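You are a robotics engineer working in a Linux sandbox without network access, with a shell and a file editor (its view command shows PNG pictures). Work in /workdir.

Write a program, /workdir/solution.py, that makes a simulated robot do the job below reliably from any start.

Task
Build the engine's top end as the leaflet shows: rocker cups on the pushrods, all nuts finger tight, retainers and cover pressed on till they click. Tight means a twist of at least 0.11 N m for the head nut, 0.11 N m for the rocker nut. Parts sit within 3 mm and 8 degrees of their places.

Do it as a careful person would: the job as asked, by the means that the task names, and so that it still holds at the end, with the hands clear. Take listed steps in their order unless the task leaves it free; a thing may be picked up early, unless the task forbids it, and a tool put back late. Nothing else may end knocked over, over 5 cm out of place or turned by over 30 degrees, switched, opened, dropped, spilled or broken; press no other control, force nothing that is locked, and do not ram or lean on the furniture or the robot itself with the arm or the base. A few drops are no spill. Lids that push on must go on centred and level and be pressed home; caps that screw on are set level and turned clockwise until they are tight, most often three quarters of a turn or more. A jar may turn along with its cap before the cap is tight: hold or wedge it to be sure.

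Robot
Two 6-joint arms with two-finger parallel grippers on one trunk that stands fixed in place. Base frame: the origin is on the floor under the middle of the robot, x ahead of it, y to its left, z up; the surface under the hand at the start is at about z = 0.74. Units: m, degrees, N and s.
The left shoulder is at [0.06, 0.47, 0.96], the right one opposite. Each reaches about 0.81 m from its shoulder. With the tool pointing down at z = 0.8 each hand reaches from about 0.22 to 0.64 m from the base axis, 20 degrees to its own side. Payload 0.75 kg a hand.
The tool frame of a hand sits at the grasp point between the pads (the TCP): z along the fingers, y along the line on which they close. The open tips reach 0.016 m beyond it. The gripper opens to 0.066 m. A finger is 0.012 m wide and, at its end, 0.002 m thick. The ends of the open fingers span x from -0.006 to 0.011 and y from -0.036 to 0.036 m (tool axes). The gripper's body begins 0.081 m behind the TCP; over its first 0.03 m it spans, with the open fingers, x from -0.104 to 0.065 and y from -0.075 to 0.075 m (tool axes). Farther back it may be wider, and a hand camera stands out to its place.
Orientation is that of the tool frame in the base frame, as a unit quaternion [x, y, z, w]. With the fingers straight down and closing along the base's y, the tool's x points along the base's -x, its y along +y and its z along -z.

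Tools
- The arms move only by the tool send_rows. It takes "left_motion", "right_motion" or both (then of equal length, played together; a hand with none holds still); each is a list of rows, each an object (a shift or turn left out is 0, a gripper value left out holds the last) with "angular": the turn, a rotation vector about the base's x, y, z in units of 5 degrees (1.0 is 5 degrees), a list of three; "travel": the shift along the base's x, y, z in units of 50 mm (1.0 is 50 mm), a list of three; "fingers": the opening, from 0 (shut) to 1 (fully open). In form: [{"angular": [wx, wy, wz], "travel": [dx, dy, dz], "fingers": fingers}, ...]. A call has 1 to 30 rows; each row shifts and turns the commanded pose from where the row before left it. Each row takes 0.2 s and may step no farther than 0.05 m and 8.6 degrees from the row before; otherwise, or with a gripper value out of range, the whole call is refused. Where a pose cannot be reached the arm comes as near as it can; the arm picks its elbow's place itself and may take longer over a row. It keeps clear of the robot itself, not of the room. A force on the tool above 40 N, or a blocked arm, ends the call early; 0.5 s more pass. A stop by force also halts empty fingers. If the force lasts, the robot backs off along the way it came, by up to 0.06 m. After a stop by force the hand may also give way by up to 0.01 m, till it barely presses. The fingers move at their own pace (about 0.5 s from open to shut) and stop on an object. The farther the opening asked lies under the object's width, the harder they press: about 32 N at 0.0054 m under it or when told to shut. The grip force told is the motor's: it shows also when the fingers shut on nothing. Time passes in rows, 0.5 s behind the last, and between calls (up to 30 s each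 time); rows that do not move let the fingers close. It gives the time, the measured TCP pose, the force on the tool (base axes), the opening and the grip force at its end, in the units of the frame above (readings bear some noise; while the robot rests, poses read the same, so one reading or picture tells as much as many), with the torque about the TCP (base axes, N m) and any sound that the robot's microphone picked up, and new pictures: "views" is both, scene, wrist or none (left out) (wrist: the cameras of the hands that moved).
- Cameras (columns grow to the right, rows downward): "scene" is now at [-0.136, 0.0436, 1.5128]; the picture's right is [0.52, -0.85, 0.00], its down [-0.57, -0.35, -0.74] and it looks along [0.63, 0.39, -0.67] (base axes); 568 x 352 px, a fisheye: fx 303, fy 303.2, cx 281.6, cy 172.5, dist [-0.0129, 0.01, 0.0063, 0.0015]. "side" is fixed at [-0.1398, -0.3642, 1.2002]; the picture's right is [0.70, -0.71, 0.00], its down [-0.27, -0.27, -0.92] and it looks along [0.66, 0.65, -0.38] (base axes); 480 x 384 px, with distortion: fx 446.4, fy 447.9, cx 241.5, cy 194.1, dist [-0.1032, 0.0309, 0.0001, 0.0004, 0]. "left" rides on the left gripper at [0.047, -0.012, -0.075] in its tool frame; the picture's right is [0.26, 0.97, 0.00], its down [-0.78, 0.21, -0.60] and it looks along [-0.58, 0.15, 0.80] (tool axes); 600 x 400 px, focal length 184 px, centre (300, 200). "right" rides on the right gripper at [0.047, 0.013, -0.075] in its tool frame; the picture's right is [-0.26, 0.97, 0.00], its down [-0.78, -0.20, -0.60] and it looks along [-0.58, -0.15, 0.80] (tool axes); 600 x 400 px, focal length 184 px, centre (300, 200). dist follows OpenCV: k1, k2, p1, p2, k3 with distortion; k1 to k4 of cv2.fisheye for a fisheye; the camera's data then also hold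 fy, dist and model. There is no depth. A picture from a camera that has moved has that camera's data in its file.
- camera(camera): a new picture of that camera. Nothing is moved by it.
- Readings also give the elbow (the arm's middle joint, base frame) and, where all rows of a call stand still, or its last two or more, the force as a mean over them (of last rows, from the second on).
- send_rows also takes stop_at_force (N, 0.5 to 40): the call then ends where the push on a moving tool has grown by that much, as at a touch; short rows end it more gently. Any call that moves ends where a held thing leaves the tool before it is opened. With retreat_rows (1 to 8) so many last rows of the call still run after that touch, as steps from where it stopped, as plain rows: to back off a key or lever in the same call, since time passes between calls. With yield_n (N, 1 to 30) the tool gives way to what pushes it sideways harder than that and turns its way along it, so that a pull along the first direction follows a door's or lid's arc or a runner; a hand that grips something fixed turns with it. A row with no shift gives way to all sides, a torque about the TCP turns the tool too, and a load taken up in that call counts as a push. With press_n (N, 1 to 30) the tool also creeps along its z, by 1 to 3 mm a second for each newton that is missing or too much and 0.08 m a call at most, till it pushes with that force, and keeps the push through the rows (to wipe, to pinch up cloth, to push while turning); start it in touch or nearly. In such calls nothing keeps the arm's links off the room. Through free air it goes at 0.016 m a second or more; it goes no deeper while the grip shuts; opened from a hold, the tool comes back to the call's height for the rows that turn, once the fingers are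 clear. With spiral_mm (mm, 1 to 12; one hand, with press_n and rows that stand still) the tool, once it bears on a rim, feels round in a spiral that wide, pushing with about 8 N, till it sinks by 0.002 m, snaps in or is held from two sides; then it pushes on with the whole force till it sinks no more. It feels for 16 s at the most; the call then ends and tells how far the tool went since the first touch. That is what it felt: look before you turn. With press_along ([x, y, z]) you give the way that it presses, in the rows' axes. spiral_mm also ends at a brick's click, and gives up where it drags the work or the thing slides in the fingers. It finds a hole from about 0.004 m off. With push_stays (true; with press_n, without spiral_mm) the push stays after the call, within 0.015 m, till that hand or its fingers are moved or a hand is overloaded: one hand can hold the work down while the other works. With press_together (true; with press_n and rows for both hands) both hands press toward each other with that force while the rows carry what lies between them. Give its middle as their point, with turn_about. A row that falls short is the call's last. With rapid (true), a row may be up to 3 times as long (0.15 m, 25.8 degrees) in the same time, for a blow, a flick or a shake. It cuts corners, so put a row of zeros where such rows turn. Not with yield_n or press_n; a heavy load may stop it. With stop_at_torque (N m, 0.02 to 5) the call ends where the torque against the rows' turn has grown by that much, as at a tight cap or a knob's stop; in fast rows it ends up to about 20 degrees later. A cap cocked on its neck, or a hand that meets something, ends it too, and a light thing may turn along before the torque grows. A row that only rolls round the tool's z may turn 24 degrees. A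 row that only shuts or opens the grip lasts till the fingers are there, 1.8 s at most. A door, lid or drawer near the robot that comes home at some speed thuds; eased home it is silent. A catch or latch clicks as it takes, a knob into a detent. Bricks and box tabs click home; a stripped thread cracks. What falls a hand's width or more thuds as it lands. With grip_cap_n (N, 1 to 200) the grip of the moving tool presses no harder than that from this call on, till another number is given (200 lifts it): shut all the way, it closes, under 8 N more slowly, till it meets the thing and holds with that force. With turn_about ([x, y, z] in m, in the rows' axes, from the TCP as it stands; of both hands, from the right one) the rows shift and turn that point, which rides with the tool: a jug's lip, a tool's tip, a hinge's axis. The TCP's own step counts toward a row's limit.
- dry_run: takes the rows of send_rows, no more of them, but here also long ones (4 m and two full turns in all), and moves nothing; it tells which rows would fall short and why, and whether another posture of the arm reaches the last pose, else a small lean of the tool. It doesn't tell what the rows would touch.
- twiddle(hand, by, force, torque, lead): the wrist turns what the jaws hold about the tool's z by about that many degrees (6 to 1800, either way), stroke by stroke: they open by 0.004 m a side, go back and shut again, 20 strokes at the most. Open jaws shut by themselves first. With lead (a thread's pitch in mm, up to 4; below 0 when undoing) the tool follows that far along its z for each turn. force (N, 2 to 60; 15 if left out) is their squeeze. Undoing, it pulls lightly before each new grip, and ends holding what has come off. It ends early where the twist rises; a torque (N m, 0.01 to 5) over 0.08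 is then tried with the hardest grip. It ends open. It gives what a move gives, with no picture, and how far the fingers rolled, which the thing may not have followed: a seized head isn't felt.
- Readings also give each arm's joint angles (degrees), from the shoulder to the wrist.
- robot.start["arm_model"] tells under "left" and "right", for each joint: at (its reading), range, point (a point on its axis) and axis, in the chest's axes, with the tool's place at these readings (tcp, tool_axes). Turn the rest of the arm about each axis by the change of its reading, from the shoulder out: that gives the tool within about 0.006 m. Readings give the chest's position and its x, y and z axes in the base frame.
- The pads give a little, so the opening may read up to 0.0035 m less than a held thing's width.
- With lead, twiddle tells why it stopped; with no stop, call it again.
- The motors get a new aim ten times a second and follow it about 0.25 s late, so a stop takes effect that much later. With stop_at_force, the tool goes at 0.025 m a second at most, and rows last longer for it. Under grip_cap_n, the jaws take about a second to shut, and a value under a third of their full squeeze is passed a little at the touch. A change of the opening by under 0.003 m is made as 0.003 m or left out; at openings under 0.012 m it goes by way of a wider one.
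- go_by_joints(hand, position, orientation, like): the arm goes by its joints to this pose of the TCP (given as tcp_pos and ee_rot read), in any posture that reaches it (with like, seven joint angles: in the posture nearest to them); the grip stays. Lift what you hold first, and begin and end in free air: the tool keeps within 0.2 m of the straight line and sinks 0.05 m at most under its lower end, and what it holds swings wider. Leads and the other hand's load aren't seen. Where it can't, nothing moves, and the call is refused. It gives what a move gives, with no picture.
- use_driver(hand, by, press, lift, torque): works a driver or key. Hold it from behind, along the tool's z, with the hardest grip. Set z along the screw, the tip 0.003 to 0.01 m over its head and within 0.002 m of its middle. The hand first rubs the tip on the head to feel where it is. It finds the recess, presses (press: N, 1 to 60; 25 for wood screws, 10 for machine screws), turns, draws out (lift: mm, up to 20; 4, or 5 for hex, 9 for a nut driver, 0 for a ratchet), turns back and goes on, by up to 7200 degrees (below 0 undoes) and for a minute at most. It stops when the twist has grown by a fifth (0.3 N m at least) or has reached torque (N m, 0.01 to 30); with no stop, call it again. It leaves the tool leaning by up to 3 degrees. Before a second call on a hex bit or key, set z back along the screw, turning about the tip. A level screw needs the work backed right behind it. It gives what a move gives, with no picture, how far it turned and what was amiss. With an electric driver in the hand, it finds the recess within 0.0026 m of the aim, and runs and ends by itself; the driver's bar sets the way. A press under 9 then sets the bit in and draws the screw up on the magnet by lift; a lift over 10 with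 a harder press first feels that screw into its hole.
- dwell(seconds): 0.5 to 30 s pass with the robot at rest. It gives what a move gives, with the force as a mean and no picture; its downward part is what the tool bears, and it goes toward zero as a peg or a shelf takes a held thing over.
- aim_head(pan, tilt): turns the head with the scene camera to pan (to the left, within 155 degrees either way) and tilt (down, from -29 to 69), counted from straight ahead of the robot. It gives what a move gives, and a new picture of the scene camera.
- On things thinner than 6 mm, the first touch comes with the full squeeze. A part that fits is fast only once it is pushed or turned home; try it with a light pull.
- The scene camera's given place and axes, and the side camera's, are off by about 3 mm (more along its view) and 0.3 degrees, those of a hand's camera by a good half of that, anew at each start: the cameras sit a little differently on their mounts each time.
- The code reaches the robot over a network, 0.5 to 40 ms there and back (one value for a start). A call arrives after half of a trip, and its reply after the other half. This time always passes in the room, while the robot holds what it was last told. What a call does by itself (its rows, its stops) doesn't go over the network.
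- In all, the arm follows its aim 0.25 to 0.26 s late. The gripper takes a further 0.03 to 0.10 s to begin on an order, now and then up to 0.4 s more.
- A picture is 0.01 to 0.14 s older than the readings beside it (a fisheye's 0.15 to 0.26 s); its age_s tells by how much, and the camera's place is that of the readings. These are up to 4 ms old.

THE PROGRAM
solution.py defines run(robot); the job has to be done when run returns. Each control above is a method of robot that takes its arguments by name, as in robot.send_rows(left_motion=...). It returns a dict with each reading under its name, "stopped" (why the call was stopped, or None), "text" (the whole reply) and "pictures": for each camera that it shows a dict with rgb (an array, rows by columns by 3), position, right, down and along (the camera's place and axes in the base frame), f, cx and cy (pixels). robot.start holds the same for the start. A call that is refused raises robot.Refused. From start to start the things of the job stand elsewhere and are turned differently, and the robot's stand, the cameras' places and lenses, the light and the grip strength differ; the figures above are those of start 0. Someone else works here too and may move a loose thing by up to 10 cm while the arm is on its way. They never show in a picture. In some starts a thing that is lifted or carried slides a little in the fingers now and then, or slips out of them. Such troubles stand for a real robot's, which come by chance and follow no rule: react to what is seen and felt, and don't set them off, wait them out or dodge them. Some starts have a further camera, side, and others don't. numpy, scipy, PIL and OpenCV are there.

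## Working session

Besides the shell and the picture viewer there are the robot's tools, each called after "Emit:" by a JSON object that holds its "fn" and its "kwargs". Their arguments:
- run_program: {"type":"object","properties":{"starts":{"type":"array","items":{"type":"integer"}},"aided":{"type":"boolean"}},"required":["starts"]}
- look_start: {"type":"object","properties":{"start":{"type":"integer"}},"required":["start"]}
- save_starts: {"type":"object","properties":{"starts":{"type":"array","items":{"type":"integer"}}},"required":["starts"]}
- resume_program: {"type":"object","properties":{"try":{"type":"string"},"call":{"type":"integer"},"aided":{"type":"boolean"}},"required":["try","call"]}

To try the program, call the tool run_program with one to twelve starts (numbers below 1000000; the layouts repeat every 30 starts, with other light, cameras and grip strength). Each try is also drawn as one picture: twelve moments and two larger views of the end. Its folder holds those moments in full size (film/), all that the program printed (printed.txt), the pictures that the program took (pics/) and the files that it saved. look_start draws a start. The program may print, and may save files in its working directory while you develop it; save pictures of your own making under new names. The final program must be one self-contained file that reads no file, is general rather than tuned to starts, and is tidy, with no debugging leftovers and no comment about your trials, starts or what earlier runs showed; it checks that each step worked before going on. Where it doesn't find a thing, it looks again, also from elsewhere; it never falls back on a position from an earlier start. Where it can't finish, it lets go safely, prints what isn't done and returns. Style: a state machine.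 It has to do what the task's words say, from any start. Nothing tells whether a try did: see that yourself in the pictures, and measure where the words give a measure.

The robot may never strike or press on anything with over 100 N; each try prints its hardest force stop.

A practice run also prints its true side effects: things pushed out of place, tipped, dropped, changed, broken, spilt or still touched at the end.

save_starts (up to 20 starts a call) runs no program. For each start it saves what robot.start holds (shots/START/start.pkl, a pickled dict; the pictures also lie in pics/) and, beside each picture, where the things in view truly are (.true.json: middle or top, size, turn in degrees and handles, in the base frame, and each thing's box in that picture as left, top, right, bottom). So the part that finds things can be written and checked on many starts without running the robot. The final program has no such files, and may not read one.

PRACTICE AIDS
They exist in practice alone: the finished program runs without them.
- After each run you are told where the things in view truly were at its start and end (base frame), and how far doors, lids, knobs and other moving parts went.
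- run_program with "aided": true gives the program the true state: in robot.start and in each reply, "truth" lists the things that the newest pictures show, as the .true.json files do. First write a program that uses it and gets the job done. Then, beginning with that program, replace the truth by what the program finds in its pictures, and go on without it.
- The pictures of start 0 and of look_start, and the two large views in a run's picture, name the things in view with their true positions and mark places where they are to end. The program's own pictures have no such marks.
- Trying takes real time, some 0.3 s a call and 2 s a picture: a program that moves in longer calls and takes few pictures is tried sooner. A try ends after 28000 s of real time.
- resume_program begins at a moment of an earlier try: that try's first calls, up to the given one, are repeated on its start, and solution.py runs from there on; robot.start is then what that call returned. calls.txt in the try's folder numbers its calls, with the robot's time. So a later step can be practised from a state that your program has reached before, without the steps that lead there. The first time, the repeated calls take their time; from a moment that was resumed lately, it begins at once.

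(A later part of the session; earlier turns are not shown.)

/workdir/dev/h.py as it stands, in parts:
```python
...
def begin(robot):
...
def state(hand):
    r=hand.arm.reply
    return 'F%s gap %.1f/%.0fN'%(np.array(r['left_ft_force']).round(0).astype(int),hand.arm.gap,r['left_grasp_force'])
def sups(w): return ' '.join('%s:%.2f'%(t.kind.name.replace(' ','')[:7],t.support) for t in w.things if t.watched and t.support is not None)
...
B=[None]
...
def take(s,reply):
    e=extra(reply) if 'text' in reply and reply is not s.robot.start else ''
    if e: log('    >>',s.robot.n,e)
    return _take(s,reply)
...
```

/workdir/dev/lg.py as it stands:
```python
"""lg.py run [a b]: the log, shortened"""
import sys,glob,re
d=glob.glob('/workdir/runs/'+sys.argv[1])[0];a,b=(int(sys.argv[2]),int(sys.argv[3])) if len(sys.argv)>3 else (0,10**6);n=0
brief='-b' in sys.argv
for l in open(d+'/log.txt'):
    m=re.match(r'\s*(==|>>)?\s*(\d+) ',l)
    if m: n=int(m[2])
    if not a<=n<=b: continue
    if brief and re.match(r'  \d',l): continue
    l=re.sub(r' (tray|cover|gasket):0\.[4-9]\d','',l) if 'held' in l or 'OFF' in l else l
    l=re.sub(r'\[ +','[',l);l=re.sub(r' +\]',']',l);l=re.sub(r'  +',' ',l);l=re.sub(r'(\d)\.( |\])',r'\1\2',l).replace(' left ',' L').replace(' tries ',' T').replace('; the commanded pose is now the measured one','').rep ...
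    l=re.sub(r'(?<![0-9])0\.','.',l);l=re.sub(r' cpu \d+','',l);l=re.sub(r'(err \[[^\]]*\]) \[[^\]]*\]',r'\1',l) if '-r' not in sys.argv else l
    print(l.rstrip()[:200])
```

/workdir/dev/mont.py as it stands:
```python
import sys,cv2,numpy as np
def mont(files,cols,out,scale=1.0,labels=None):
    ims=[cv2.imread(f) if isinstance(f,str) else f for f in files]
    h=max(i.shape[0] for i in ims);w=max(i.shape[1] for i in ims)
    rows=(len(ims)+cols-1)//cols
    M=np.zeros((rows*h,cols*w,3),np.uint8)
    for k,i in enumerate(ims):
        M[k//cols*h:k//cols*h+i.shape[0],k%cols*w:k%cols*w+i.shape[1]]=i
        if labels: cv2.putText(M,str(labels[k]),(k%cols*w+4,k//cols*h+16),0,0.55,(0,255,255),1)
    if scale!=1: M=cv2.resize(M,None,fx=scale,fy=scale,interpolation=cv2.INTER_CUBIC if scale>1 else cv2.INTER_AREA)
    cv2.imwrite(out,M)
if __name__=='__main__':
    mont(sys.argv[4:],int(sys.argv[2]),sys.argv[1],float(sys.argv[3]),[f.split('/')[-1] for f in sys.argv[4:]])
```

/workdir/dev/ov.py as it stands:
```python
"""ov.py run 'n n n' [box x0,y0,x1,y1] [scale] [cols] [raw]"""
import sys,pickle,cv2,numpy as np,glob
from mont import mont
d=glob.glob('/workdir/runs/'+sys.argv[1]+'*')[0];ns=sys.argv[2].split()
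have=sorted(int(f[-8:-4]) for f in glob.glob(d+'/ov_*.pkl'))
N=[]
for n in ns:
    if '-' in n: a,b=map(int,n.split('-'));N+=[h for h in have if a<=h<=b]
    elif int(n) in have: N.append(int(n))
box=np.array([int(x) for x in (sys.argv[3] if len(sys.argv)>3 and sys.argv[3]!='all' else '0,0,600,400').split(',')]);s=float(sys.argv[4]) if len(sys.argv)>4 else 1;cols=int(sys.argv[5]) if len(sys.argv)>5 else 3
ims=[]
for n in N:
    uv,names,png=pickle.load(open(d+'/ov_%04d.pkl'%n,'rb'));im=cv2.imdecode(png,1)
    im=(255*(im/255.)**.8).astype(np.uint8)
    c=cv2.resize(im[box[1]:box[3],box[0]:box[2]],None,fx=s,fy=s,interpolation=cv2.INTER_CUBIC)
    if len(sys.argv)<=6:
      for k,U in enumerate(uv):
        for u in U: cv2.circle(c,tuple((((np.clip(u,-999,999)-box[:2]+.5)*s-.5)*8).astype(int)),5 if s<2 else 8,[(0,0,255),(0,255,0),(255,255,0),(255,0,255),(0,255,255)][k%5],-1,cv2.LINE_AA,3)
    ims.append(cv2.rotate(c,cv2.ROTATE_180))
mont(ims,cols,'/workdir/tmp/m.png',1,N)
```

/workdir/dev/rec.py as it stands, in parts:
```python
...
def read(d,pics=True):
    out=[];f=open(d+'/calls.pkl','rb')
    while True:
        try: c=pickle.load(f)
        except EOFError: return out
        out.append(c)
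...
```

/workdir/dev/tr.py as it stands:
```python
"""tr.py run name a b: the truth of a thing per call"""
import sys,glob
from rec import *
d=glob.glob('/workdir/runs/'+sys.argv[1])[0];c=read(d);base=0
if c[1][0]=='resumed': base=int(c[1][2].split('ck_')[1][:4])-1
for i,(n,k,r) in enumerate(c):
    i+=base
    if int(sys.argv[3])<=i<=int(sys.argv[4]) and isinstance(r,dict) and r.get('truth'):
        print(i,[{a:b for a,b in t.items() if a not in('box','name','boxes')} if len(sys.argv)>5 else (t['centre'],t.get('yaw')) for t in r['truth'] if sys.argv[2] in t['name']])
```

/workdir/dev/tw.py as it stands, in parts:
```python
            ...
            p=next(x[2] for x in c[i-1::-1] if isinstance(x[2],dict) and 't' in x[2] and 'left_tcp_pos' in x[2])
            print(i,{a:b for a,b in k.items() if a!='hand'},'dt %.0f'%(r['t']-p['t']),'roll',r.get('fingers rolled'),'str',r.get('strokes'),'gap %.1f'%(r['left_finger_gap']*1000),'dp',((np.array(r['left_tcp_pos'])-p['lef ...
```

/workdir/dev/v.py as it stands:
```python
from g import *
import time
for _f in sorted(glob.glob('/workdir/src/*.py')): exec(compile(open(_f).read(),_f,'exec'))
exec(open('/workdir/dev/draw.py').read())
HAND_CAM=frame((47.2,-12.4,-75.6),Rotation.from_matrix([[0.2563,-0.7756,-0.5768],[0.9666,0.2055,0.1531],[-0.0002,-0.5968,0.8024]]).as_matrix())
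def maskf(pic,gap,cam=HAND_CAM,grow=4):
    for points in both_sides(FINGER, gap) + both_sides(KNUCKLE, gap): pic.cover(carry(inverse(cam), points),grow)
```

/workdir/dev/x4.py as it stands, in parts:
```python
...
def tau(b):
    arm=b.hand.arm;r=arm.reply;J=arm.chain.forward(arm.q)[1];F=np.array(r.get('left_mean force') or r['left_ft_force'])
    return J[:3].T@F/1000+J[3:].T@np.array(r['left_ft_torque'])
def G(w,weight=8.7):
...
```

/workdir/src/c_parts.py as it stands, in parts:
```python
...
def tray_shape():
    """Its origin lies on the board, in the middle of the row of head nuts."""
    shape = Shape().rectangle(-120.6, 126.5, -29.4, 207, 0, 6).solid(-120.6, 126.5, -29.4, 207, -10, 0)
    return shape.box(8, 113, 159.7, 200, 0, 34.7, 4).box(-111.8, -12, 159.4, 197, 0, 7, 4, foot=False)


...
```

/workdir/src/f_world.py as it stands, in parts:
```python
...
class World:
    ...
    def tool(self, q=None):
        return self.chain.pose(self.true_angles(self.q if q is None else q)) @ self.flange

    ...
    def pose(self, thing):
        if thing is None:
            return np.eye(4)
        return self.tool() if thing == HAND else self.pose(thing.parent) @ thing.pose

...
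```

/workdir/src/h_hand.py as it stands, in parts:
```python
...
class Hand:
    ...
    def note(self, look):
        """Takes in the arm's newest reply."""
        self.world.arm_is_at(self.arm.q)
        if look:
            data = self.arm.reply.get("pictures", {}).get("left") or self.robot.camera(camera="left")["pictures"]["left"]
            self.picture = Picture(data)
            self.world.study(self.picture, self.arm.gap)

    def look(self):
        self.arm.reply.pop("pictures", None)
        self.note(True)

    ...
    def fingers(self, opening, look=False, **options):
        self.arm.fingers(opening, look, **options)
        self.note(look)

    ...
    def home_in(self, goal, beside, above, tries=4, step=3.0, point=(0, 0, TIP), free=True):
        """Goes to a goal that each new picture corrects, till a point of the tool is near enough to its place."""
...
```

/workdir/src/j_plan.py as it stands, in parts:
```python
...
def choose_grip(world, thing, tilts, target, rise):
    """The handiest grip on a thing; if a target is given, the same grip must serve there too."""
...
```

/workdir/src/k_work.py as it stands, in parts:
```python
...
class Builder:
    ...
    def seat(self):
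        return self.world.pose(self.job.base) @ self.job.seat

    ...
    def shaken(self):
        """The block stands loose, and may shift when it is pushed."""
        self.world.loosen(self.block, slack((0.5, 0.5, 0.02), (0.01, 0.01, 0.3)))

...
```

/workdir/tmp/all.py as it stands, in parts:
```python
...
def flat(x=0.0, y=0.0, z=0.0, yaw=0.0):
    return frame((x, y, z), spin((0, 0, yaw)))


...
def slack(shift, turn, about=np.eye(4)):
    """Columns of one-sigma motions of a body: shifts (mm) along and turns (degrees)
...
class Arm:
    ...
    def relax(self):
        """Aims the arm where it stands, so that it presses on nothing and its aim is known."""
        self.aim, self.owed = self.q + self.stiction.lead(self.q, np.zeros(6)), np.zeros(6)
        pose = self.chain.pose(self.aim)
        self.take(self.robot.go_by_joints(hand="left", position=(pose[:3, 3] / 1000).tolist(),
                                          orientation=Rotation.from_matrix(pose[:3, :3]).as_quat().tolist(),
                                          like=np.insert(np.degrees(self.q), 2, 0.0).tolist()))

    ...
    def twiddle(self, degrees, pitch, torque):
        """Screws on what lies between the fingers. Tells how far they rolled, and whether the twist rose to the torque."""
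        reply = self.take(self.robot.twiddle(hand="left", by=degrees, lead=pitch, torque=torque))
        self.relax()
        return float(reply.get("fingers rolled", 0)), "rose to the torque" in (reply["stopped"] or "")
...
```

```bash
cd /workdir; cat > dev/x13.py <<'E'
from h import *
def run(robot):
    b=begin(robot);B[0]=b;hand,arm,w,job=b.hand,b.arm,b.world,b.job;th=job.thing
    def yaw():
        p=w.pose(job.base)@job.seat
        t=[t for t in arm.reply['truth'] if t['name']=='head nut' and np.hypot(t['centre'][0]*1000-p[0,3],t['centre'][1]*1000-p[1,3])<20]
        return (t[0]['yaw'],t[0]['centre'][2]) if t else None
    def tw(by,tq):
        r=arm.take(b.robot.twiddle(hand='left',by=by,lead=1.25,torque=tq));print('tw',by,tq,r.get('fingers rolled'),r['stopped'],yaw(),'gap',arm.gap,'q6 %.0f'%(arm.q[5]/DEG));arm.relax()
    def centre(h):
        w.put(th,job.base,job.seat@flat(z=h),slack((0.15,0.15,1.5),(0.3,0.3,20)));b.shaken()
        hand.fingers(24);hand.look()
        g=choose_grip(w,th,[0],None,20)
        hand.home_in(lambda:g.tool(w.pose(th)),0.8,1.5,3,free=False)
    def roll(deg,**k):
        q=arm.aim.copy();q[5]+=deg*DEG
        rows=arm.rows([q])+[{},{},{}]
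        r=arm.take(b.robot.send_rows(left_motion=rows,views='none',**k))
        print('aim %.1f q6 %.1f'%(arm.aim[5]/DEG,arm.q[5]/DEG),'tz',r['left_ft_torque'],'gap %.1f %.0fN'%(arm.gap,r['left_grasp_force']),yaw(),r['stopped'] or '')
    print(yaw())
    tw(900,.15);centre(3.6);tw(900,.15);centre(.8);tw(330,.15);centre(0)
    hand.fingers(0,grip_cap_n=200)
    for i in range(20): roll(4)
    for i in range(14): roll(-6)
    hand.fingers(24);arm.relax();hand.note(False);centre(0)
    tw(400,.15)
    print(b.robot.last['text'])
E
cat solution.py; printf "import sys\nsys.path.insert(0,'/workdir/dev')\nfrom x13 import run\n" > solution.py
```

```text
import sys
sys.path.insert(0,'/workdir/dev')
from h import run
```

Emit:
{"fn": "resume_program", "kwargs": {"try": "025_start1", "call": 92, "aided": true}}

```text
start 1: the program ran to its end; ended at 463 s after 59 calls; force stops 0; side effects: none; picture: runs/026_start1/film.png
truly, at the start (base frame, m): copper head gasket middle [0.357, 0.589, 0.755], turned -86.0 degrees; cylinder head middle [0.526, 0.541, 0.784], turned -101.0 degrees; valve spring middle [0.522, 0.093, 0.761], turned -116.0 degrees; engine pushrod middle [0.523, -0.041, 0.805], turned -116.0 degrees; rocker arm middle [0.448, 0.007, 0.757], turned -116.0 degrees; valve spring middle [0.5, 0.049, 0.761], turned -116.0 degrees; engine pushrod middle [0.499, -0.09, 0.805], turned -116.0 degrees; rocker arm middle [0.429, -0.034, 0.757], turned -116.0 degrees; head nut middle [0.414, 0.146, 0.761], turned -116.0 degrees; head nut middle [0.389, 0.094, 0.761], turned -116.0 degrees; head nut middle [0.363, 0.042, 0.761], turned -116.0 degrees; head nut middle [0.338, -0.01, 0.761], turned -116.0 degrees; spring retainer middle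 [0.468, 0.12, 0.754], turned -116.0 degrees; rocker nut middle [0.436, -0.084, 0.757], turned -116.0 degrees; spring retainer middle [0.446, 0.075, 0.754], turned -116.0 degrees; rocker nut middle [0.382, -0.057, 0.757], turned -116.0 degrees
truly, at the end (base frame, m): copper head gasket middle [0.455, 0.339, 0.823], turned -90.0 degrees; cylinder head middle [0.451, 0.34, 0.868], turned -90.0 degrees; valve spring middle [0.521, 0.094, 0.761], turned -116.0 degrees; engine pushrod middle [0.523, -0.04, 0.805], turned -116.0 degrees; rocker arm middle [0.448, 0.007, 0.757], turned -116.0 degrees; valve spring middle [0.499, 0.049, 0.761], turned -116.0 degrees; engine pushrod middle [0.499, -0.09, 0.805], turned -116.0 degrees; rocker arm middle [0.428, -0.033, 0.757], turned -116.0 degrees; head nut middle [0.412, 0.394, 0.865], turned -88.0 degrees; head nut middle [0.388, 0.094, 0.761], turned -116.0 degrees; head nut middle [0.363, 0.042, 0.761], turned -116.0 degrees; head nut middle [0.337, -0.01, 0.761], turned -116.0 degrees; spring retainer middle [0.467, 0.12, 0.754], turned -116.0 degrees; rocker nut middle [0.435, -0.083, 0.757], turned -116.0 degrees; spring retainer middle [0.445, 0.075, 0.754], turned -116.0 degrees; rocker nut middle [0.381, -0.057, 0.757], turned -116.0 degrees
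 12.0 33N (5.0, 0.865) 
aim 21.9 q6 21.6 tz [0.05, 0.13, -0.06] gap 12.0 33N (9.0, 0.865) 
aim 25.9 q6 26.0 tz [-0.12, -0.04, -0.02] gap 12.0 34N (13.0, 0.865) 
aim 29.9 q6 29.9 tz [-0.11, -0.08, -0.03] gap 12.0 33N (17.0, 0.865) 
aim 33.9 q6 33.4 tz [0.02, 0.09, -0.04] gap 12.0 33N (21.0, 0.865) 
aim 37.9 q6 37.5 tz [0.05, 0.15, -0.01] gap 12.0 33N (25.0, 0.865) 
aim 41.9 q6 42.0 tz [-0.1, 0.05, -0.03] gap 12.0 33N (29.0, 0.865) 
aim 45.9 q6 45.9 tz [-0.18, -0.07, -0.01] gap 12.0 33N (33.0, 0.865) 
aim 49.9 q6 49.9 tz [-0.06, 0.03, 0.01] gap 12.0 33N (37.0, 0.865) 
aim 53.9 q6 53.9 tz [-0.11, 0.0, -0.01] gap 12.0 32N (41.0, 0.865) 
aim 57.9 q6 57.7 tz [-0.15, -0.05, 0.0] gap 12.0 34N (45.0, 0.865) 
aim 51.9 q6 52.6 tz [-0.05, 0.0, 0.02] gap 12.0 33N (40.0, 0.865) 
aim 45.9 q6 46.5 tz [-0.06, -0.03, 0.03] gap 12.0 33N (34.0, 0.865) 
aim 39.9 q6 40.4 tz [-0.05, -0.1, 0.04] gap 12.0 33N (28.0, 0.865) 
aim 33.9 q6 34.7 tz [-0.11, -0.04, 0.05] gap 12.0 33N (22.0, 0.865) 
aim 27.9 q6 28.4 tz [-0.08, -0.1, 0.0] gap 12.0 33N (16.0, 0.865) 
aim 21.9 q6 22.6 tz [-0.08, 0.0, 0.05] gap 12.0 34N (10.0, 0.865) 
aim 15.9 q6 16.7 tz [-0.09, -0.01, 0.02] gap 12.0 33N (4.0, 0.865) 
aim 9.9 q6 10.8 tz [-0.1, -0.03, 0.05] gap 12.0 33N (-2.0, 0.865) 
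aim 3.9 q6 4.6 tz [-0.14, -0.03, 0.05] gap 12.0 33N (-8.0, 0.865) 
aim -2.1 q6 -1.3 tz [-0.1, 0.0, 0.02] gap 12.0 33N (-14.0, 0.865) 
aim -8.1 q6 -7.8 tz [-0.1, 0.0, 0.04] gap 12.0 33N (-20.0, 0.865) 
aim -14.1 q6 -13.5 tz [-0.12, 0.03, 0.06] gap 12.0 33N (-26.0, 0.865) 
aim -20.1 q6 -19.6 tz [-0.08, -0.05, 0.06] gap 12.0 33N (-32.0, 0.865) 
aim -26.1 q6 -25.6 tz [-0.11, -0.05, 0.05] gap 12.0 33N (-38.0, 0.865) 
tw 400 0.15 45.0 the twist at the wrist rose to the torque asked for (-88.0, 0.865) gap 21.2 q6 -16
t: 463.3
left_tcp_pos: [0.4119, 0.3943, 0.8737]
left_ee_rot: [0.238, 0.971, -0.002, -0.004]
left_ft_force: [0.1, 0.3, -0.3]
left_ft_torque: [0.05, 0.05, -0.02]
left_finger_gap: 0.0212
left_grasp_force: 0.1
left_joint angles: [12.0, 10.8, 0.0, 113.8, 0.2, 56.0, -15.6]
left_elbow: [0.1721, 0.4461, 1.2439]
right_tcp_pos: [0.3005, -0.4009, 1.0686]
right_ee_rot: [0.0, 1.0, 0.003, -0.005]
right_ft_force: [0.3, 0.2, 0.4]
right_ft_torque: [0.03, -0.02, 0.01]
right_finger_gap: 0.066
right_grasp_force: 0.1
right_joint angles: [15.7, -20.2, 0.0, 109.1, 0.4, 91.7, 15.7]
right_elbow: [0.014, -0.483, 1.262]
chest position: [0.0001, -0.0, 0.9599]
chest axes: [[1.0, 0.0, 0.0], [0.0, 1.0, 0.0], [0.0, 0.0, 1.0]]
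head pan, tilt: [28.0, 48.0]
```

```bash
cd /workdir; head -8 runs/026_start1/printed.txt | cut -c1-200; python3 - <<'E'
s=open('dev/x13.py').read()
s=s.replace("for i in range(20): roll(4)\n    for i in range(14): roll(-6)","for i in range(2): roll(-6)\n    for i in range(24): roll(-2.5)\n    for i in range(8): roll(4)")
s=s.replace("    print(b.robot.last['text'])\n","")
open('dev/x13.py','w').write(s)
E
```

```text
resumed /workdir/runs/025_start1/ck_0092_242.60.pkl
(-70.0, 0.872)
tw 900 0.15 900.0 None (114.0, 0.869) gap 21.2 q6 5
tw 900 0.15 900.0 None (-63.0, 0.866) gap 21.2 q6 8
tw 330 0.15 330.0 None (-35.0, 0.865) gap 21.2 q6 -52
aim -18.1 q6 -18.7 tz [0.07, 0.11, -0.05] gap 12.0 33N (-32.0, 0.865) 
aim -14.1 q6 -14.3 tz [-0.14, -0.07, -0.01] gap 12.0 34N (-27.0, 0.865) 
aim -10.1 q6 -10.9 tz [0.04, 0.11, -0.06] gap 12.0 33N (-24.0, 0.865) 
```

Emit:
{"fn": "resume_program", "kwargs": {"try": "025_start1", "call": 92, "aided": true}}

```text
start 1: the program ran to its end; ended at 465 s after 62 calls; force stops 0; side effects: none; picture: runs/027_start1/film.png
truly, at the start (base frame, m): copper head gasket middle [0.357, 0.589, 0.755], turned -86.0 degrees; cylinder head middle [0.526, 0.541, 0.784], turned -101.0 degrees; valve spring middle [0.522, 0.093, 0.761], turned -116.0 degrees; engine pushrod middle [0.523, -0.041, 0.805], turned -116.0 degrees; rocker arm middle [0.448, 0.007, 0.757], turned -116.0 degrees; valve spring middle [0.5, 0.049, 0.761], turned -116.0 degrees; engine pushrod middle [0.499, -0.09, 0.805], turned -116.0 degrees; rocker arm middle [0.429, -0.034, 0.757], turned -116.0 degrees; head nut middle [0.414, 0.146, 0.761], turned -116.0 degrees; head nut middle [0.389, 0.094, 0.761], turned -116.0 degrees;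 head nut middle [0.363, 0.042, 0.761], turned -116.0 degrees; head nut middle [0.338, -0.01, 0.761], turned -116.0 degrees; spring retainer middle [0.468, 0.12, 0.754], turned -116.0 degrees; rocker nut middle [0.436, -0.084, 0.757], turned -116.0 degrees; spring retainer middle [0.446, 0.075, 0.754], turned -116.0 degrees; rocker nut middle [0.382, -0.057, 0.757], turned -116.0 degrees
truly, at the end (base frame, m): cylinder head middle [0.451, 0.34, 0.868], turned -90.0 degrees; valve spring middle [0.521, 0.094, 0.761], turned -116.0 degrees; engine pushrod middle [0.523, -0.04, 0.805], turned -116.0 degrees; rocker arm middle [0.448, 0.007, 0.757], turned -116.0 degrees; valve spring middle [0.499, 0.049, 0.761], turned -116.0 degrees; engine pushrod middle [0.499, -0.09, 0.805], turned -116.0 degrees; rocker arm middle [0.428, -0.033, 0.757], turned -116.0 degrees; head nut middle [0.412, 0.394, 0.865], turned -85.0 degrees; head nut middle [0.388, 0.094, 0.761], turned -116.0 degrees; head nut middle [0.363, 0.042, 0.761], turned -116.0 degrees; head nut middle [0.337, -0.01, 0.761], turned -116.0 degrees; spring retainer middle [0.467, 0.12, 0.754], turned -116.0 degrees; rocker nut middle [0.435, -0.083, 0.757], turned -116.0 degrees; spring retainer middle [0.445, 0.075, 0.754], turned -116.0 degrees; rocker nut middle [0.381, -0.057, 0.757], turned -116.0 degrees; valve cover middle [0.515, 0.755, 0.785], turned -121.0 degrees
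-0.03, -0.02] gap 12.0 33N (-37.0, 0.865) 
aim -31.3 q6 -30.3 tz [-0.02, 0.08, 0.01] gap 12.0 33N (-43.0, 0.865) 
aim -33.8 q6 -32.9 tz [-0.01, 0.04, 0.03] gap 12.0 33N (-45.0, 0.865) 
aim -36.3 q6 -36.0 tz [-0.07, -0.15, 0.03] gap 12.0 33N (-48.0, 0.865) 
aim -38.8 q6 -38.3 tz [-0.07, 0.01, 0.06] gap 12.0 33N (-51.0, 0.865) 
aim -41.3 q6 -40.3 tz [-0.06, 0.05, 0.04] gap 12.0 33N (-53.0, 0.865) 
aim -43.8 q6 -43.6 tz [-0.07, -0.13, -0.03] gap 12.0 32N (-56.0, 0.865) 
aim -46.3 q6 -45.7 tz [-0.11, 0.08, 0.03] gap 12.0 33N (-58.0, 0.865) 
aim -48.8 q6 -48.5 tz [-0.09, -0.19, 0.02] gap 12.0 33N (-60.0, 0.865) 
aim -51.3 q6 -50.9 tz [-0.07, -0.16, 0.04] gap 12.0 33N (-63.0, 0.865) 
aim -53.8 q6 -52.9 tz [-0.05, 0.12, 0.05] gap 12.0 33N (-65.0, 0.865) 
aim -56.3 q6 -55.9 tz [-0.05, -0.07, 0.04] gap 12.0 33N (-67.0, 0.865) 
aim -58.8 q6 -58.2 tz [-0.03, -0.04, 0.07] gap 12.0 33N (-70.0, 0.865) 
aim -61.3 q6 -60.4 tz [-0.1, 0.09, 0.09] gap 12.0 33N (-72.0, 0.865) 
aim -63.8 q6 -63.2 tz [-0.06, -0.09, 0.1] gap 12.0 33N (-74.0, 0.865) 
aim -66.3 q6 -65.5 tz [-0.13, 0.03, 0.12] gap 12.0 33N (-76.0, 0.865) 
aim -68.8 q6 -68.0 tz [-0.01, -0.05, 0.14] gap 12.0 33N (-78.0, 0.865) 
aim -71.3 q6 -70.5 tz [-0.05, 0.04, 0.1] gap 12.0 33N (-80.0, 0.865) 
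aim -73.8 q6 -72.9 tz [-0.13, 0.08, 0.14] gap 12.0 33N (-82.0, 0.865) 
aim -76.3 q6 -75.5 tz [-0.09, 0.13, 0.14] gap 12.0 33N (-84.0, 0.865) 
aim -78.8 q6 -78.0 tz [-0.05, 0.04, 0.18] gap 12.0 33N (-86.0, 0.865) 
aim -81.3 q6 -80.6 tz [-0.13, 0.06, 0.25] gap 12.0 33N (-89.0, 0.865) 
aim -83.8 q6 -82.7 tz [-0.06, 0.05, 0.24] gap 12.0 33N (-90.0, 0.865) 
aim -86.3 q6 -85.0 tz [-0.11, 0.06, 0.22] gap 12.0 33N (-92.0, 0.865) 
aim -88.8 q6 -87.8 tz [-0.04, 0.11, 0.22] gap 12.4 33N (-93.0, 0.865) 
aim -91.3 q6 -90.0 tz [-0.01, 0.18, 0.26] gap 12.4 33N (-94.0, 0.865) 
aim -87.3 q6 -87.4 tz [0.0, -0.08, 0.08] gap 12.0 33N (-94.0, 0.865) 
aim -83.3 q6 -84.0 tz [0.01, -0.08, -0.05] gap 12.0 33N (-94.0, 0.865) 
aim -79.3 q6 -80.7 tz [0.04, -0.04, -0.13] gap 12.0 33N (-93.0, 0.865) 
aim -75.3 q6 -76.3 tz [-0.1, -0.07, -0.13] gap 12.0 33N (-90.0, 0.865) 
aim -71.3 q6 -72.4 tz [-0.02, 0.0, -0.14] gap 12.0 33N (-86.0, 0.865) 
aim -67.3 q6 -68.1 tz [-0.01, -0.05, -0.09] gap 12.0 33N (-82.0, 0.865) 
aim -63.3 q6 -63.9 tz [-0.05, -0.06, -0.09] gap 12.0 33N (-78.0, 0.865) 
aim -59.3 q6 -60.2 tz [-0.07, -0.06, -0.08] gap 12.0 33N (-74.0, 0.865) 
tw 400 0.15 12.0 the twist at the wrist rose to the torque asked for (-85.0, 0.865) gap 21.2 q6 -14
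```

```bash
cd /workdir; python3 dev/lg.py 025_start7 0 60 | cut -c1-190 | head -70; cd dev; python3 tr.py 025_start7 dowel 14 45 | cut -c1-120 | awk '{k=$0; sub(/^[0-9]+ /,"",k); if(k!=p)print; p=k}'
```

```text
== 0 survey L0 T0
 >> 1 right hand out of reach, approached as far as the arm can: row 1 (row 1: the arm is stretched; short by .012 m and .0 degrees) | right joints allow a turn about the tool's z of: [110.0
 6 t22 travel err [-.2 .1 -1.9] F[-3 1 0] gap 66.0/0N
 8 t27 travel err [-.6 .4 -.5] F[1 0 1] gap 66.0/0N block:.80 tray:.66
 9 t30 travel err [1.3 .1 .9] F[-2 3 1] gap 66.0/0N block:.78 tray:.74
 10 t36 travel err [-.5 -1 1.4] F[4 -2 0] gap 66.0/0N block:.76 gasket:.95 head:.55
 11 t39 travel err [2.6 1 -.2] F[-3 0 0] gap 66.0/0N block:.83 tray:.63 gasket:.94 cover:.86 head:.69
== 11 next L19 T0
== 11 approach dowel L19 T0
 12 t44 travel err [0 -.8 -.3] F[1 -1 1] gap 21.8/0N tray:.57 dowel:.71
 grip yaw -36 tilt 0 rake 0 [32 53 52 3 74 -3] [530 163.2 750.8] [-0 .1 -98.4]
== 12 grasp dowel L19 T0
 13 t46 line err [-.2 -.4 .6] F[0 -1 2] gap 21.8/0N tray:.56 dowel:.63
 14 t48 line err [-.2 -.2 .1] F[2 0 2] gap 21.8/0N tray:.45 dowel:.67
 15 t49 fingers F[-1 1 4] gap 8.6/33N
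== 15 lift dowel L19 T0
 SLIP [4.9 -.3 6.7] [1.1 -1.2 -0] [4.3 -.8 6.7]
 16 t52 line err [0 .3 -2.2] F[0 1 -1] gap 8.6/34N dowel:.57 held [7.4 -.8 33.1] 2
== 16 carry dowel L19 T0
 17 t57 travel err [-.3 .7 -.7] F[1 -1 2] gap 8.6/33N block:.75 head:.69 dowel:.15 held [7.4 -.8 33.1] 2 OFF [-.4 -.6 29.5] [.1 0 20.5]
== 17 insert dowel L19 T0
 SLIP [-.2 0 -.7] [.7 3.9 -.1] [2 -.4 -1.3]
 18 t60 line err [.4 .3 -.5] F[0 -1 2] gap 8.6/33N block:.78 head:.68 dowel:.48 held [9.5 -1.2 31.8] 3 OFF [0 -1.6 12] [-4 .6 20.7]
 SLIP [.7 .1 -1.5] [-.3 2.2 .1] [1.9 .3 -1.8]
 19 t61 line err [.3 -.5 -1.1] F[3 -1 0] gap 8.6/33N block:.74 head:.66 dowel:.44 held [11.4 -1 30] 5 OFF [0 -1.7 11.7] [-2.2 .9 19.6]
 SLIP [1.1 -0 .3] [.1 1.3 -.1] [1.8 -.1 -0]
 20 t63 line err [.3 -.3 .2] F[3 0 -1] gap 8.6/33N block:.75 head:.67 dowel:.48 held [13.2 -1.1 29.9] 6 OFF [.1 -1.5 11.1] [-1.3 .5 19.8]
 SLIP [-2.3 -0 .6] [1 9.7 -.4] [2.6 -.6 -2.1]
 21 t64 line err [.2 .1 .7] F[4 -1 0] gap 8.6/33N block:.74 head:.64 dowel:.40 held [15.8 -1.7 27.8] 16 OFF [.2 -2.6 13.5] [-9.5 2.1 20.2]
 SLIP [-1.3 -.1 2.3] [1.5 8.6 -.9] [2.6 -1.1 -.4]
 22 t66 line err [.6 .6 .7] F[3 0 -2] gap 8.6/33N block:.70 head:.56 dowel:.45 held [18.5 -2.9 27.5] 25 OFF [.1 -2.5 11.3] [-9.2 1.3 21]
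 23 t68 line err [-.2 -.2 .2] F[4 0 -2] gap 8.6/32N block:.67 head:.53 dowel:.30 held [18.5 -2.9 27.5] 25 OFF [.2 -.5 3.4] [.2 .3 19.9]
 24 t69 line err [.2 -.5 2.9] F[-2 0 8] gap 8.6/33N block:.67 head:.53 held [18.5 -2.9 27.4] 25 OFF [.4 .4 1.3] [.6 .1 19.7]
 25 t71 line err [.8 -.6 2.9] F[-5 1 7] gap 8.3/33N block:.66 head:.53 held [18.5 -2.9 27.4] 25 OFF [.8 1 1.3] [.5 -.5 20.6]
== 25 release dowel L19 T0
 26 t72 fingers F[-2 0 0] gap 19.5/0N
 27 t74 line err [.1 -.5 .1] F[0 -1 -2] gap 19.5/0N block:.69 head:.56 dowel:.55 OFF [.1 1.5 2.9] [-1 -2.3 20.5]
== 27 check dowel L19 T0
!! check: the dowel is not home
== 27 recover dowel L19 T1
 29 t76 fingers F[0 -1 -1] gap 22.4/0N
 30 t77 line err [-1 .9 1.8] F[0 0 -3] gap 22.4/0N block:.71 head:.58 dowel:.64 OFF [.1 1.6 2.8] [-1 -2.5 20.5]
== 30 approach dowel L19 T1
 31 t80 travel err [0 .3 -.4] F[-3 0 1] gap 22.4/0N block:.79 head:.61 dowel:.19 OFF [.1 1.6 2.8] [-1.1 -2.5 20.5]
 grip yaw -12 tilt 0 rake 0 [10 15 106 4 58 -2] [443 398.6 816.3] [-2.7 -1.2 -69.3]
== 31 search dowel L19 T1
 nearby .71 [386.6 422.9 740] [-0 -0 -69.3]
== 31 approach dowel L19 T2
!! approach: there is no free way
 grip yaw -12 tilt 28 rake 0 [10 15 106 4 58 -2] [386.6 422.9 740] [-0 -0 -69.3]
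== 31 recover dowel L19 T3
 33 t85 fingers F[0 0 0] gap 22.4/0N
 34 t86 line err [-0 .1 2.2] F[0 -1 -1] gap 22.4/0N block:.78 tray:.57 head:.62 dowel:.70
== 34 approach dowel L19 T3
!! approach: there is no free way
 grip yaw -12 tilt 28 rake 0 [10 14 105 4 60 -2] [386.7 421.9 740] [-0 -0 -69.3]
== 34 recover dowel L19 T4
 36 t90 fingers F[1 0 -1] gap 22.4/0N
 37 t91 line err [1 0 2.9] F[2 0 -1] gap 22.4/0N block:.79 tray:.58 head:.60 dowel:.70
== 37 approach dowel L19 T4
!! approach: there is no free way
 grip yaw -12 tilt 28 rake 0 [10 13 104 4 61 -2] [386.7 421.9 740] [-0 -0 -69.3]
== 37 recover dowel L19 T5
 39 t95 fingers F[0 0 0] gap 22.4/0N
 40 t96 line err [.2 -.1 1.3] F[0 0 -2] gap 22.4/0N block:.79 tray:.61 cover:.95 head:.58 dowel:.55
== 40 approach dowel L19 T5
!! approach: there is no free way
 grip yaw -12 tilt 28 rake 0 [10 13 104 4 62 -2] [386.7 421.9 740] [-0 -0 -69.3]
== 40 recover dowel L19 T6
 42 t100 fingers F[1 0 0] gap 22.4/0N
14 [([0.533, 0.158, 0.76], -99.0), ([0.526, 0.109, 0.76], -99.0)]
15 [([0.533, 0.158, 0.76], -98.0), ([0.526, 0.109, 0.76], -99.0)]
16 [([0.533, 0.158, 0.788], -98.0), ([0.526, 0.109, 0.76], -99.0)]
17 [([0.449, 0.394, 0.86], -70.0), ([0.526, 0.109, 0.76], -99.0)]
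18 [([0.451, 0.394, 0.842], -70.0), ([0.526, 0.109, 0.76], -99.0)]
19 [([0.451, 0.393, 0.84], -70.0), ([0.526, 0.109, 0.76], -99.0)]
20 [([0.453, 0.393, 0.84], -70.0), ([0.526, 0.109, 0.76], -99.0)]
21 [([0.454, 0.394, 0.841], -70.0), ([0.526, 0.109, 0.76], -99.0)]
22 [([0.455, 0.394, 0.841], -71.0), ([0.526, 0.109, 0.76], -99.0)]
23 [([0.454, 0.394, 0.835], -73.0), ([0.526, 0.109, 0.76], -99.0)]
24 [([0.455, 0.394, 0.833], -73.0), ([0.526, 0.109, 0.76], -99.0)]
25 [([0.455, 0.394, 0.833], -72.0), ([0.526, 0.109, 0.76], -99.0)]
26 [([0.447, 0.395, 0.827], -82.0), ([0.526, 0.109, 0.76], -99.0)]
27 [([0.447, 0.394, 0.827], -82.0), ([0.526, 0.109, 0.76], -99.0)]
```

```bash
cd /workdir; python3 dev/lg.py 025_start3 50 75 | cut -c1-230 | head -40; cd dev; python3 tr.py 025_start3 gasket 55 75 | cut -c1-120 | awk '{k=$0; sub(/^[0-9]+ /,"",k); if(k!=p)print; p=k}'
```

```text
 50 t126 line err [-.5 .9 3.8] F[-6 1 5] gap 8.5/33N block:.75 head:.78 held [3.1 0 24.4] 9 OFF [-.8 -.5 2.3] [.2 -.4 20.3]
== 50 release dowel L19 T2
 51 t128 fingers F[1 1 0] gap 18.6/0N
 52 t130 line err [-.5 -.1 -.9] F[-1 0 -2] gap 18.6/0N block:.77 head:.74 dowel:.39 OFF [-.8 -.5 2.3] [.2 -.4 20.3]
== 52 check dowel L19 T2
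== 52 next dowel L18 T2
== 52 approach dowel L18 T0
 53 t136 travel err [1.8 1.4 2.7] F[2 -1 1] gap 21.6/0N tray:.63 dowel:.62
 grip yaw -36 tilt 12 rake 0 [37 55 49 -1 64 2] [547.7 102.2 751.7] [.2 -.1 -83.2]
== 53 grasp dowel L18 T0
 54 t138 line err [1.3 .6 1.4] F[2 0 0] gap 21.6/0N tray:.55 dowel:.48
 55 t140 line err [1.3 .2 .2] F[2 0 1] gap 21.6/0N tray:.50 dowel:.56
 56 t141 fingers F[0 1 4] gap 8.5/33N
== 56 lift dowel L18 T0
 57 t144 line err [-.7 .2 -2.2] F[-1 0 -2] gap 8.5/33N dowel:.49 held [5.9 0 26.5] 12
== 57 carry dowel L18 T0
 58 t147 travel err [1.2 -1.5 .3] F[4 -1 0] gap 8.5/33N block:.73 head:.59 dowel:.67 held [5.7 0 26.5] 12 OFF [1.9 1.4 30.4] [.4 -.3 29.9]
== 58 insert dowel L18 T0
 59 t150 line err [-.4 .9 -1.2] F[0 -1 2] gap 8.5/33N block:.68 head:.57 dowel:.48 held [5.7 0 26.5] 12 OFF [-.9 -.5 9.9] [-.2 .1 30]
 60 t151 line err [-.1 .8 -.4] F[0 0 -1] gap 8.5/33N block:.69 head:.57 dowel:.46 held [5.6 0 26.5] 12 OFF [-.7 -.2 10.6] [-.2 -0 30]
 61 t152 line err [.5 .3 .4] F[0 1 0] gap 8.5/33N block:.68 head:.58 dowel:.51 held [5.6 0 26.4] 12 OFF [-.3 .5 11.4] [-0 -.2 30]
 62 t154 line err [-.3 -.3 -1] F[1 -1 2] gap 8.5/33N block:.66 head:.56 held [5.6 0 26.4] 12 OFF [.4 -.4 2.4] [-.2 -.1 29.8]
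 63 t156 line err [.4 -.4 2.8] F[-3 0 12] gap 8.5/33N block:.65 head:.58 held [5.6 0 26.4] 12 OFF [.5 .4 1.3] [-0 -.3 29.8]
== 63 release dowel L18 T0
 64 t158 fingers F[0 -1 0] gap 19.5/0N
 65 t160 line err [.2 .7 -.8] F[0 1 -2] gap 19.5/0N block:.72 head:.60 dowel:.63 OFF [.4 -0 1.2] [1.4 -.7 29.8]
== 65 check dowel L18 T0
== 65 next dowel L17 T0
== 65 approach gasket L17 T0
 66 t166 travel err [.4 -1.3 -.5] F[1 0 0] gap 48.4/0N gasket:.95 cover:.75 head:.66
 grip yaw 180 tilt 0 rake 0 [-12 27 105 -1 47 63] [429.5 561.4 753.6] [-.1 .1 -105.2]
== 66 grasp gasket L17 T0
 67 t168 line err [.7 -.4 -1.2] F[1 0 1] gap 48.4/0N gasket:.92 cover:.79
 68 t169 line err [0 -.4 -.1] F[1 1 1] gap 48.4/0N gasket:.90 cover:.76
 69 t171 fingers F[1 -1 6] gap 38.7/12N
== 69 lift gasket L17 T0
 70 t173 line err [-1 -.2 -1.5] F[-2 -1 -3] gap 38.7/12N head:.67 held [2.2 32.4 10.8] 0
== 70 carry gasket L17 T0
 >> 71 stopped in row 7 (left hand): the held thing Lthe tool
!! carry: the gasket has Lthe fingers
55 [([0.433, 0.564, 0.755], -105.0)]
69 [([0.432, 0.564, 0.755], -105.0)]
70 [([0.431, 0.564, 0.783], -105.0)]
71 [([0.434, 0.565, 0.755], -104.0)]
```

```bash
cd /workdir/dev; python3 ov.py 025_start7 "14 16 17 18 19 22" 250,150,390,270 3.5 3 raw; cp ../tmp/m.png ../tmp/m1.png;  python3 ov.py 025_start7 "14 16 17 18 19 22" 250,150,390,270 3.5 3; python3 -c "
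import cv2,numpy as np
cv2.imwrite('../tmp/m.png',np.vstack([cv2.imread('../tmp/m1.png'),cv2.imread('../tmp/m.png')]))"
```

```text
(no output)
```

View /workdir/tmp/m.png

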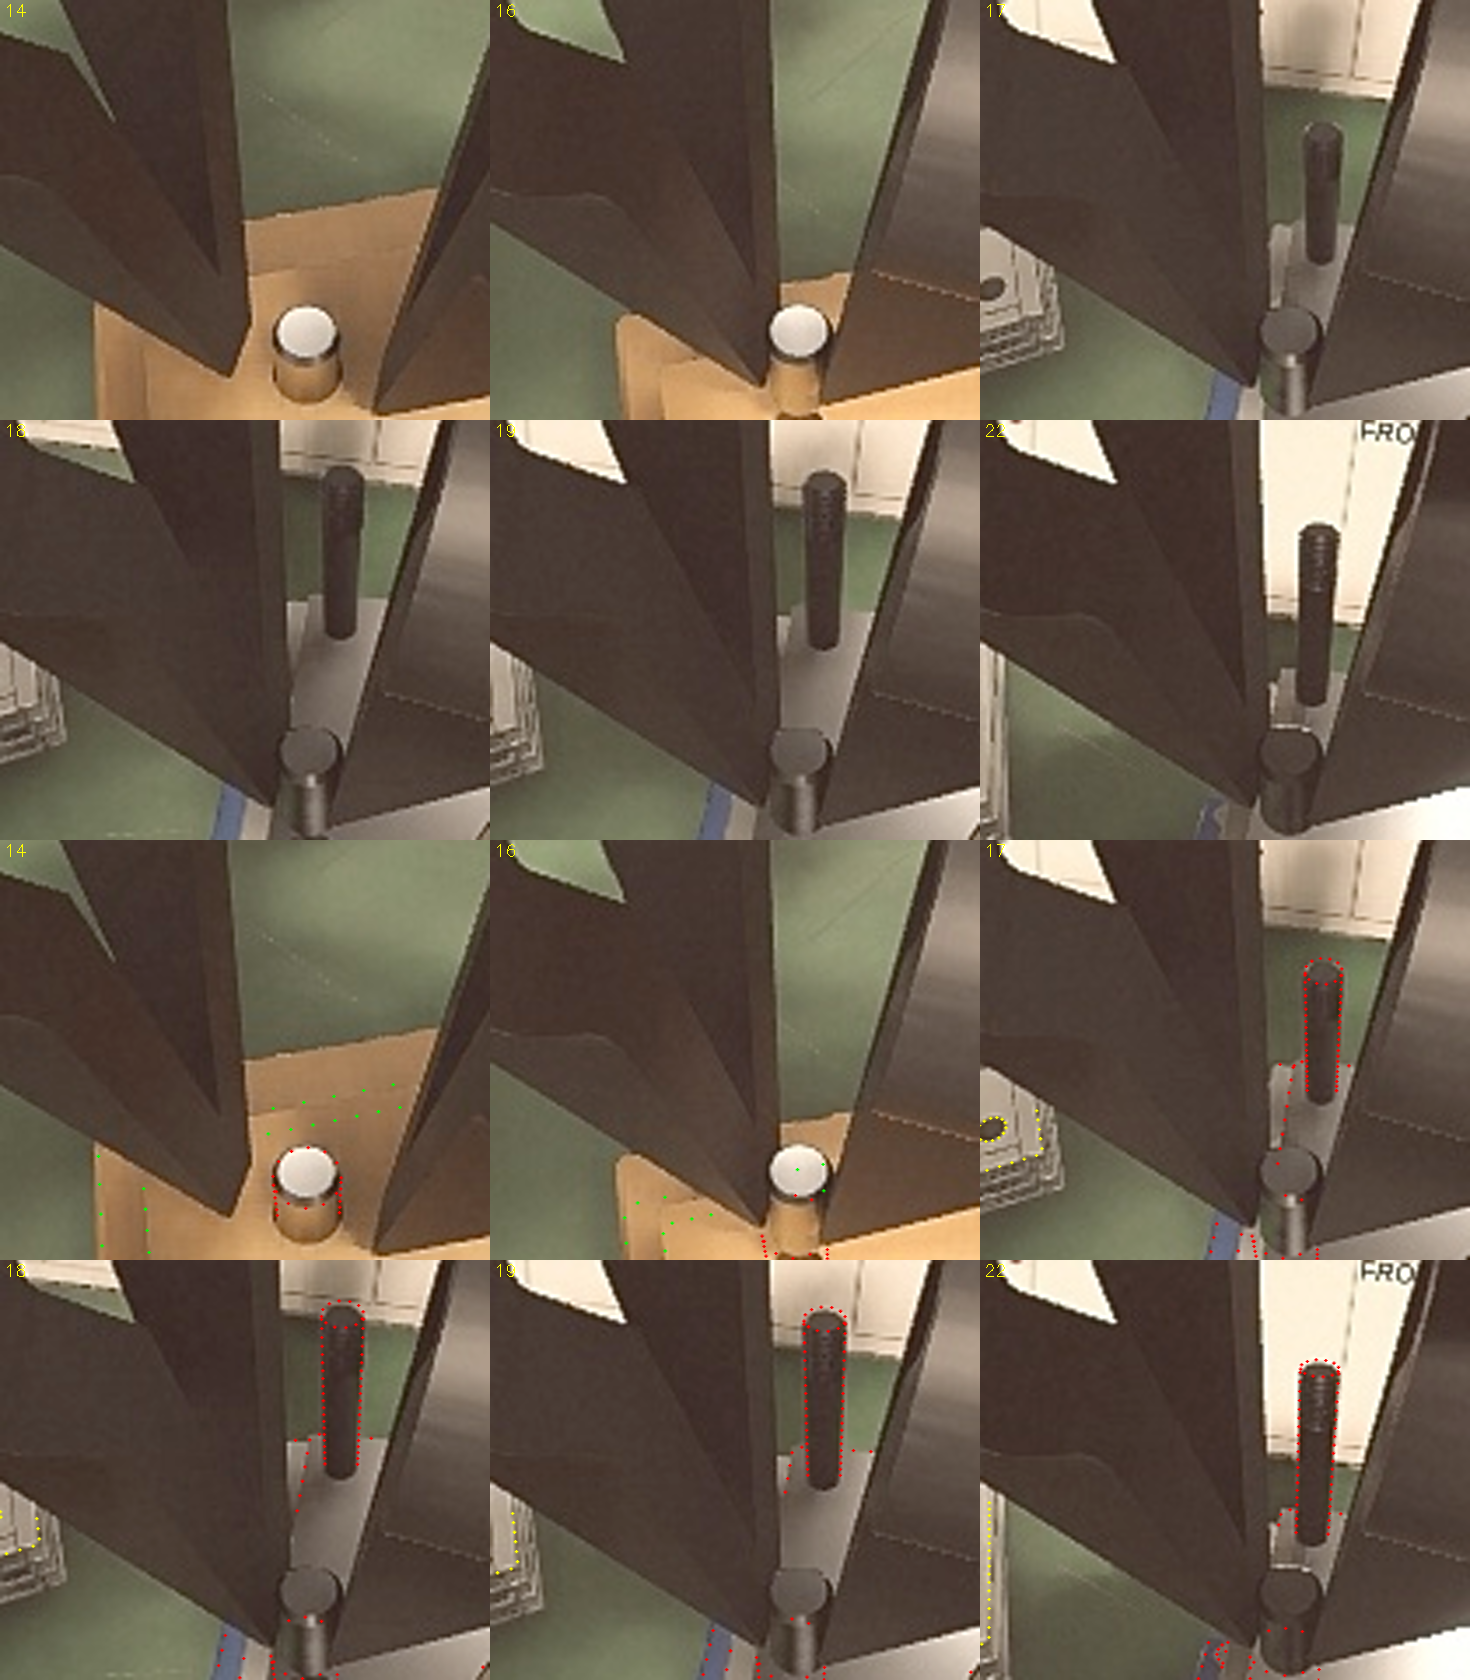

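```bash
cd /workdir/dev; python3 ov.py 025_start1 "88 89 121 122 148 149 17 18 19 38 39 40" 270,150,370,250 3.5 6 raw
```

```text
Traceback (most recent call last):
  File "/workdir/dev/ov.py", line 20, in <module>
    mont(ims,cols,'/workdir/tmp/m.png',1,N)
    ~~~~^^^^^^^^^^^^^^^^^^^^^^^^^^^^^^^^^^^
  File "/workdir/dev/mont.py", line 4, in mont
    h=max(i.shape[0] for i in ims);w=max(i.shape[1] for i in ims)
ValueError: max() iterable argument is empty
```

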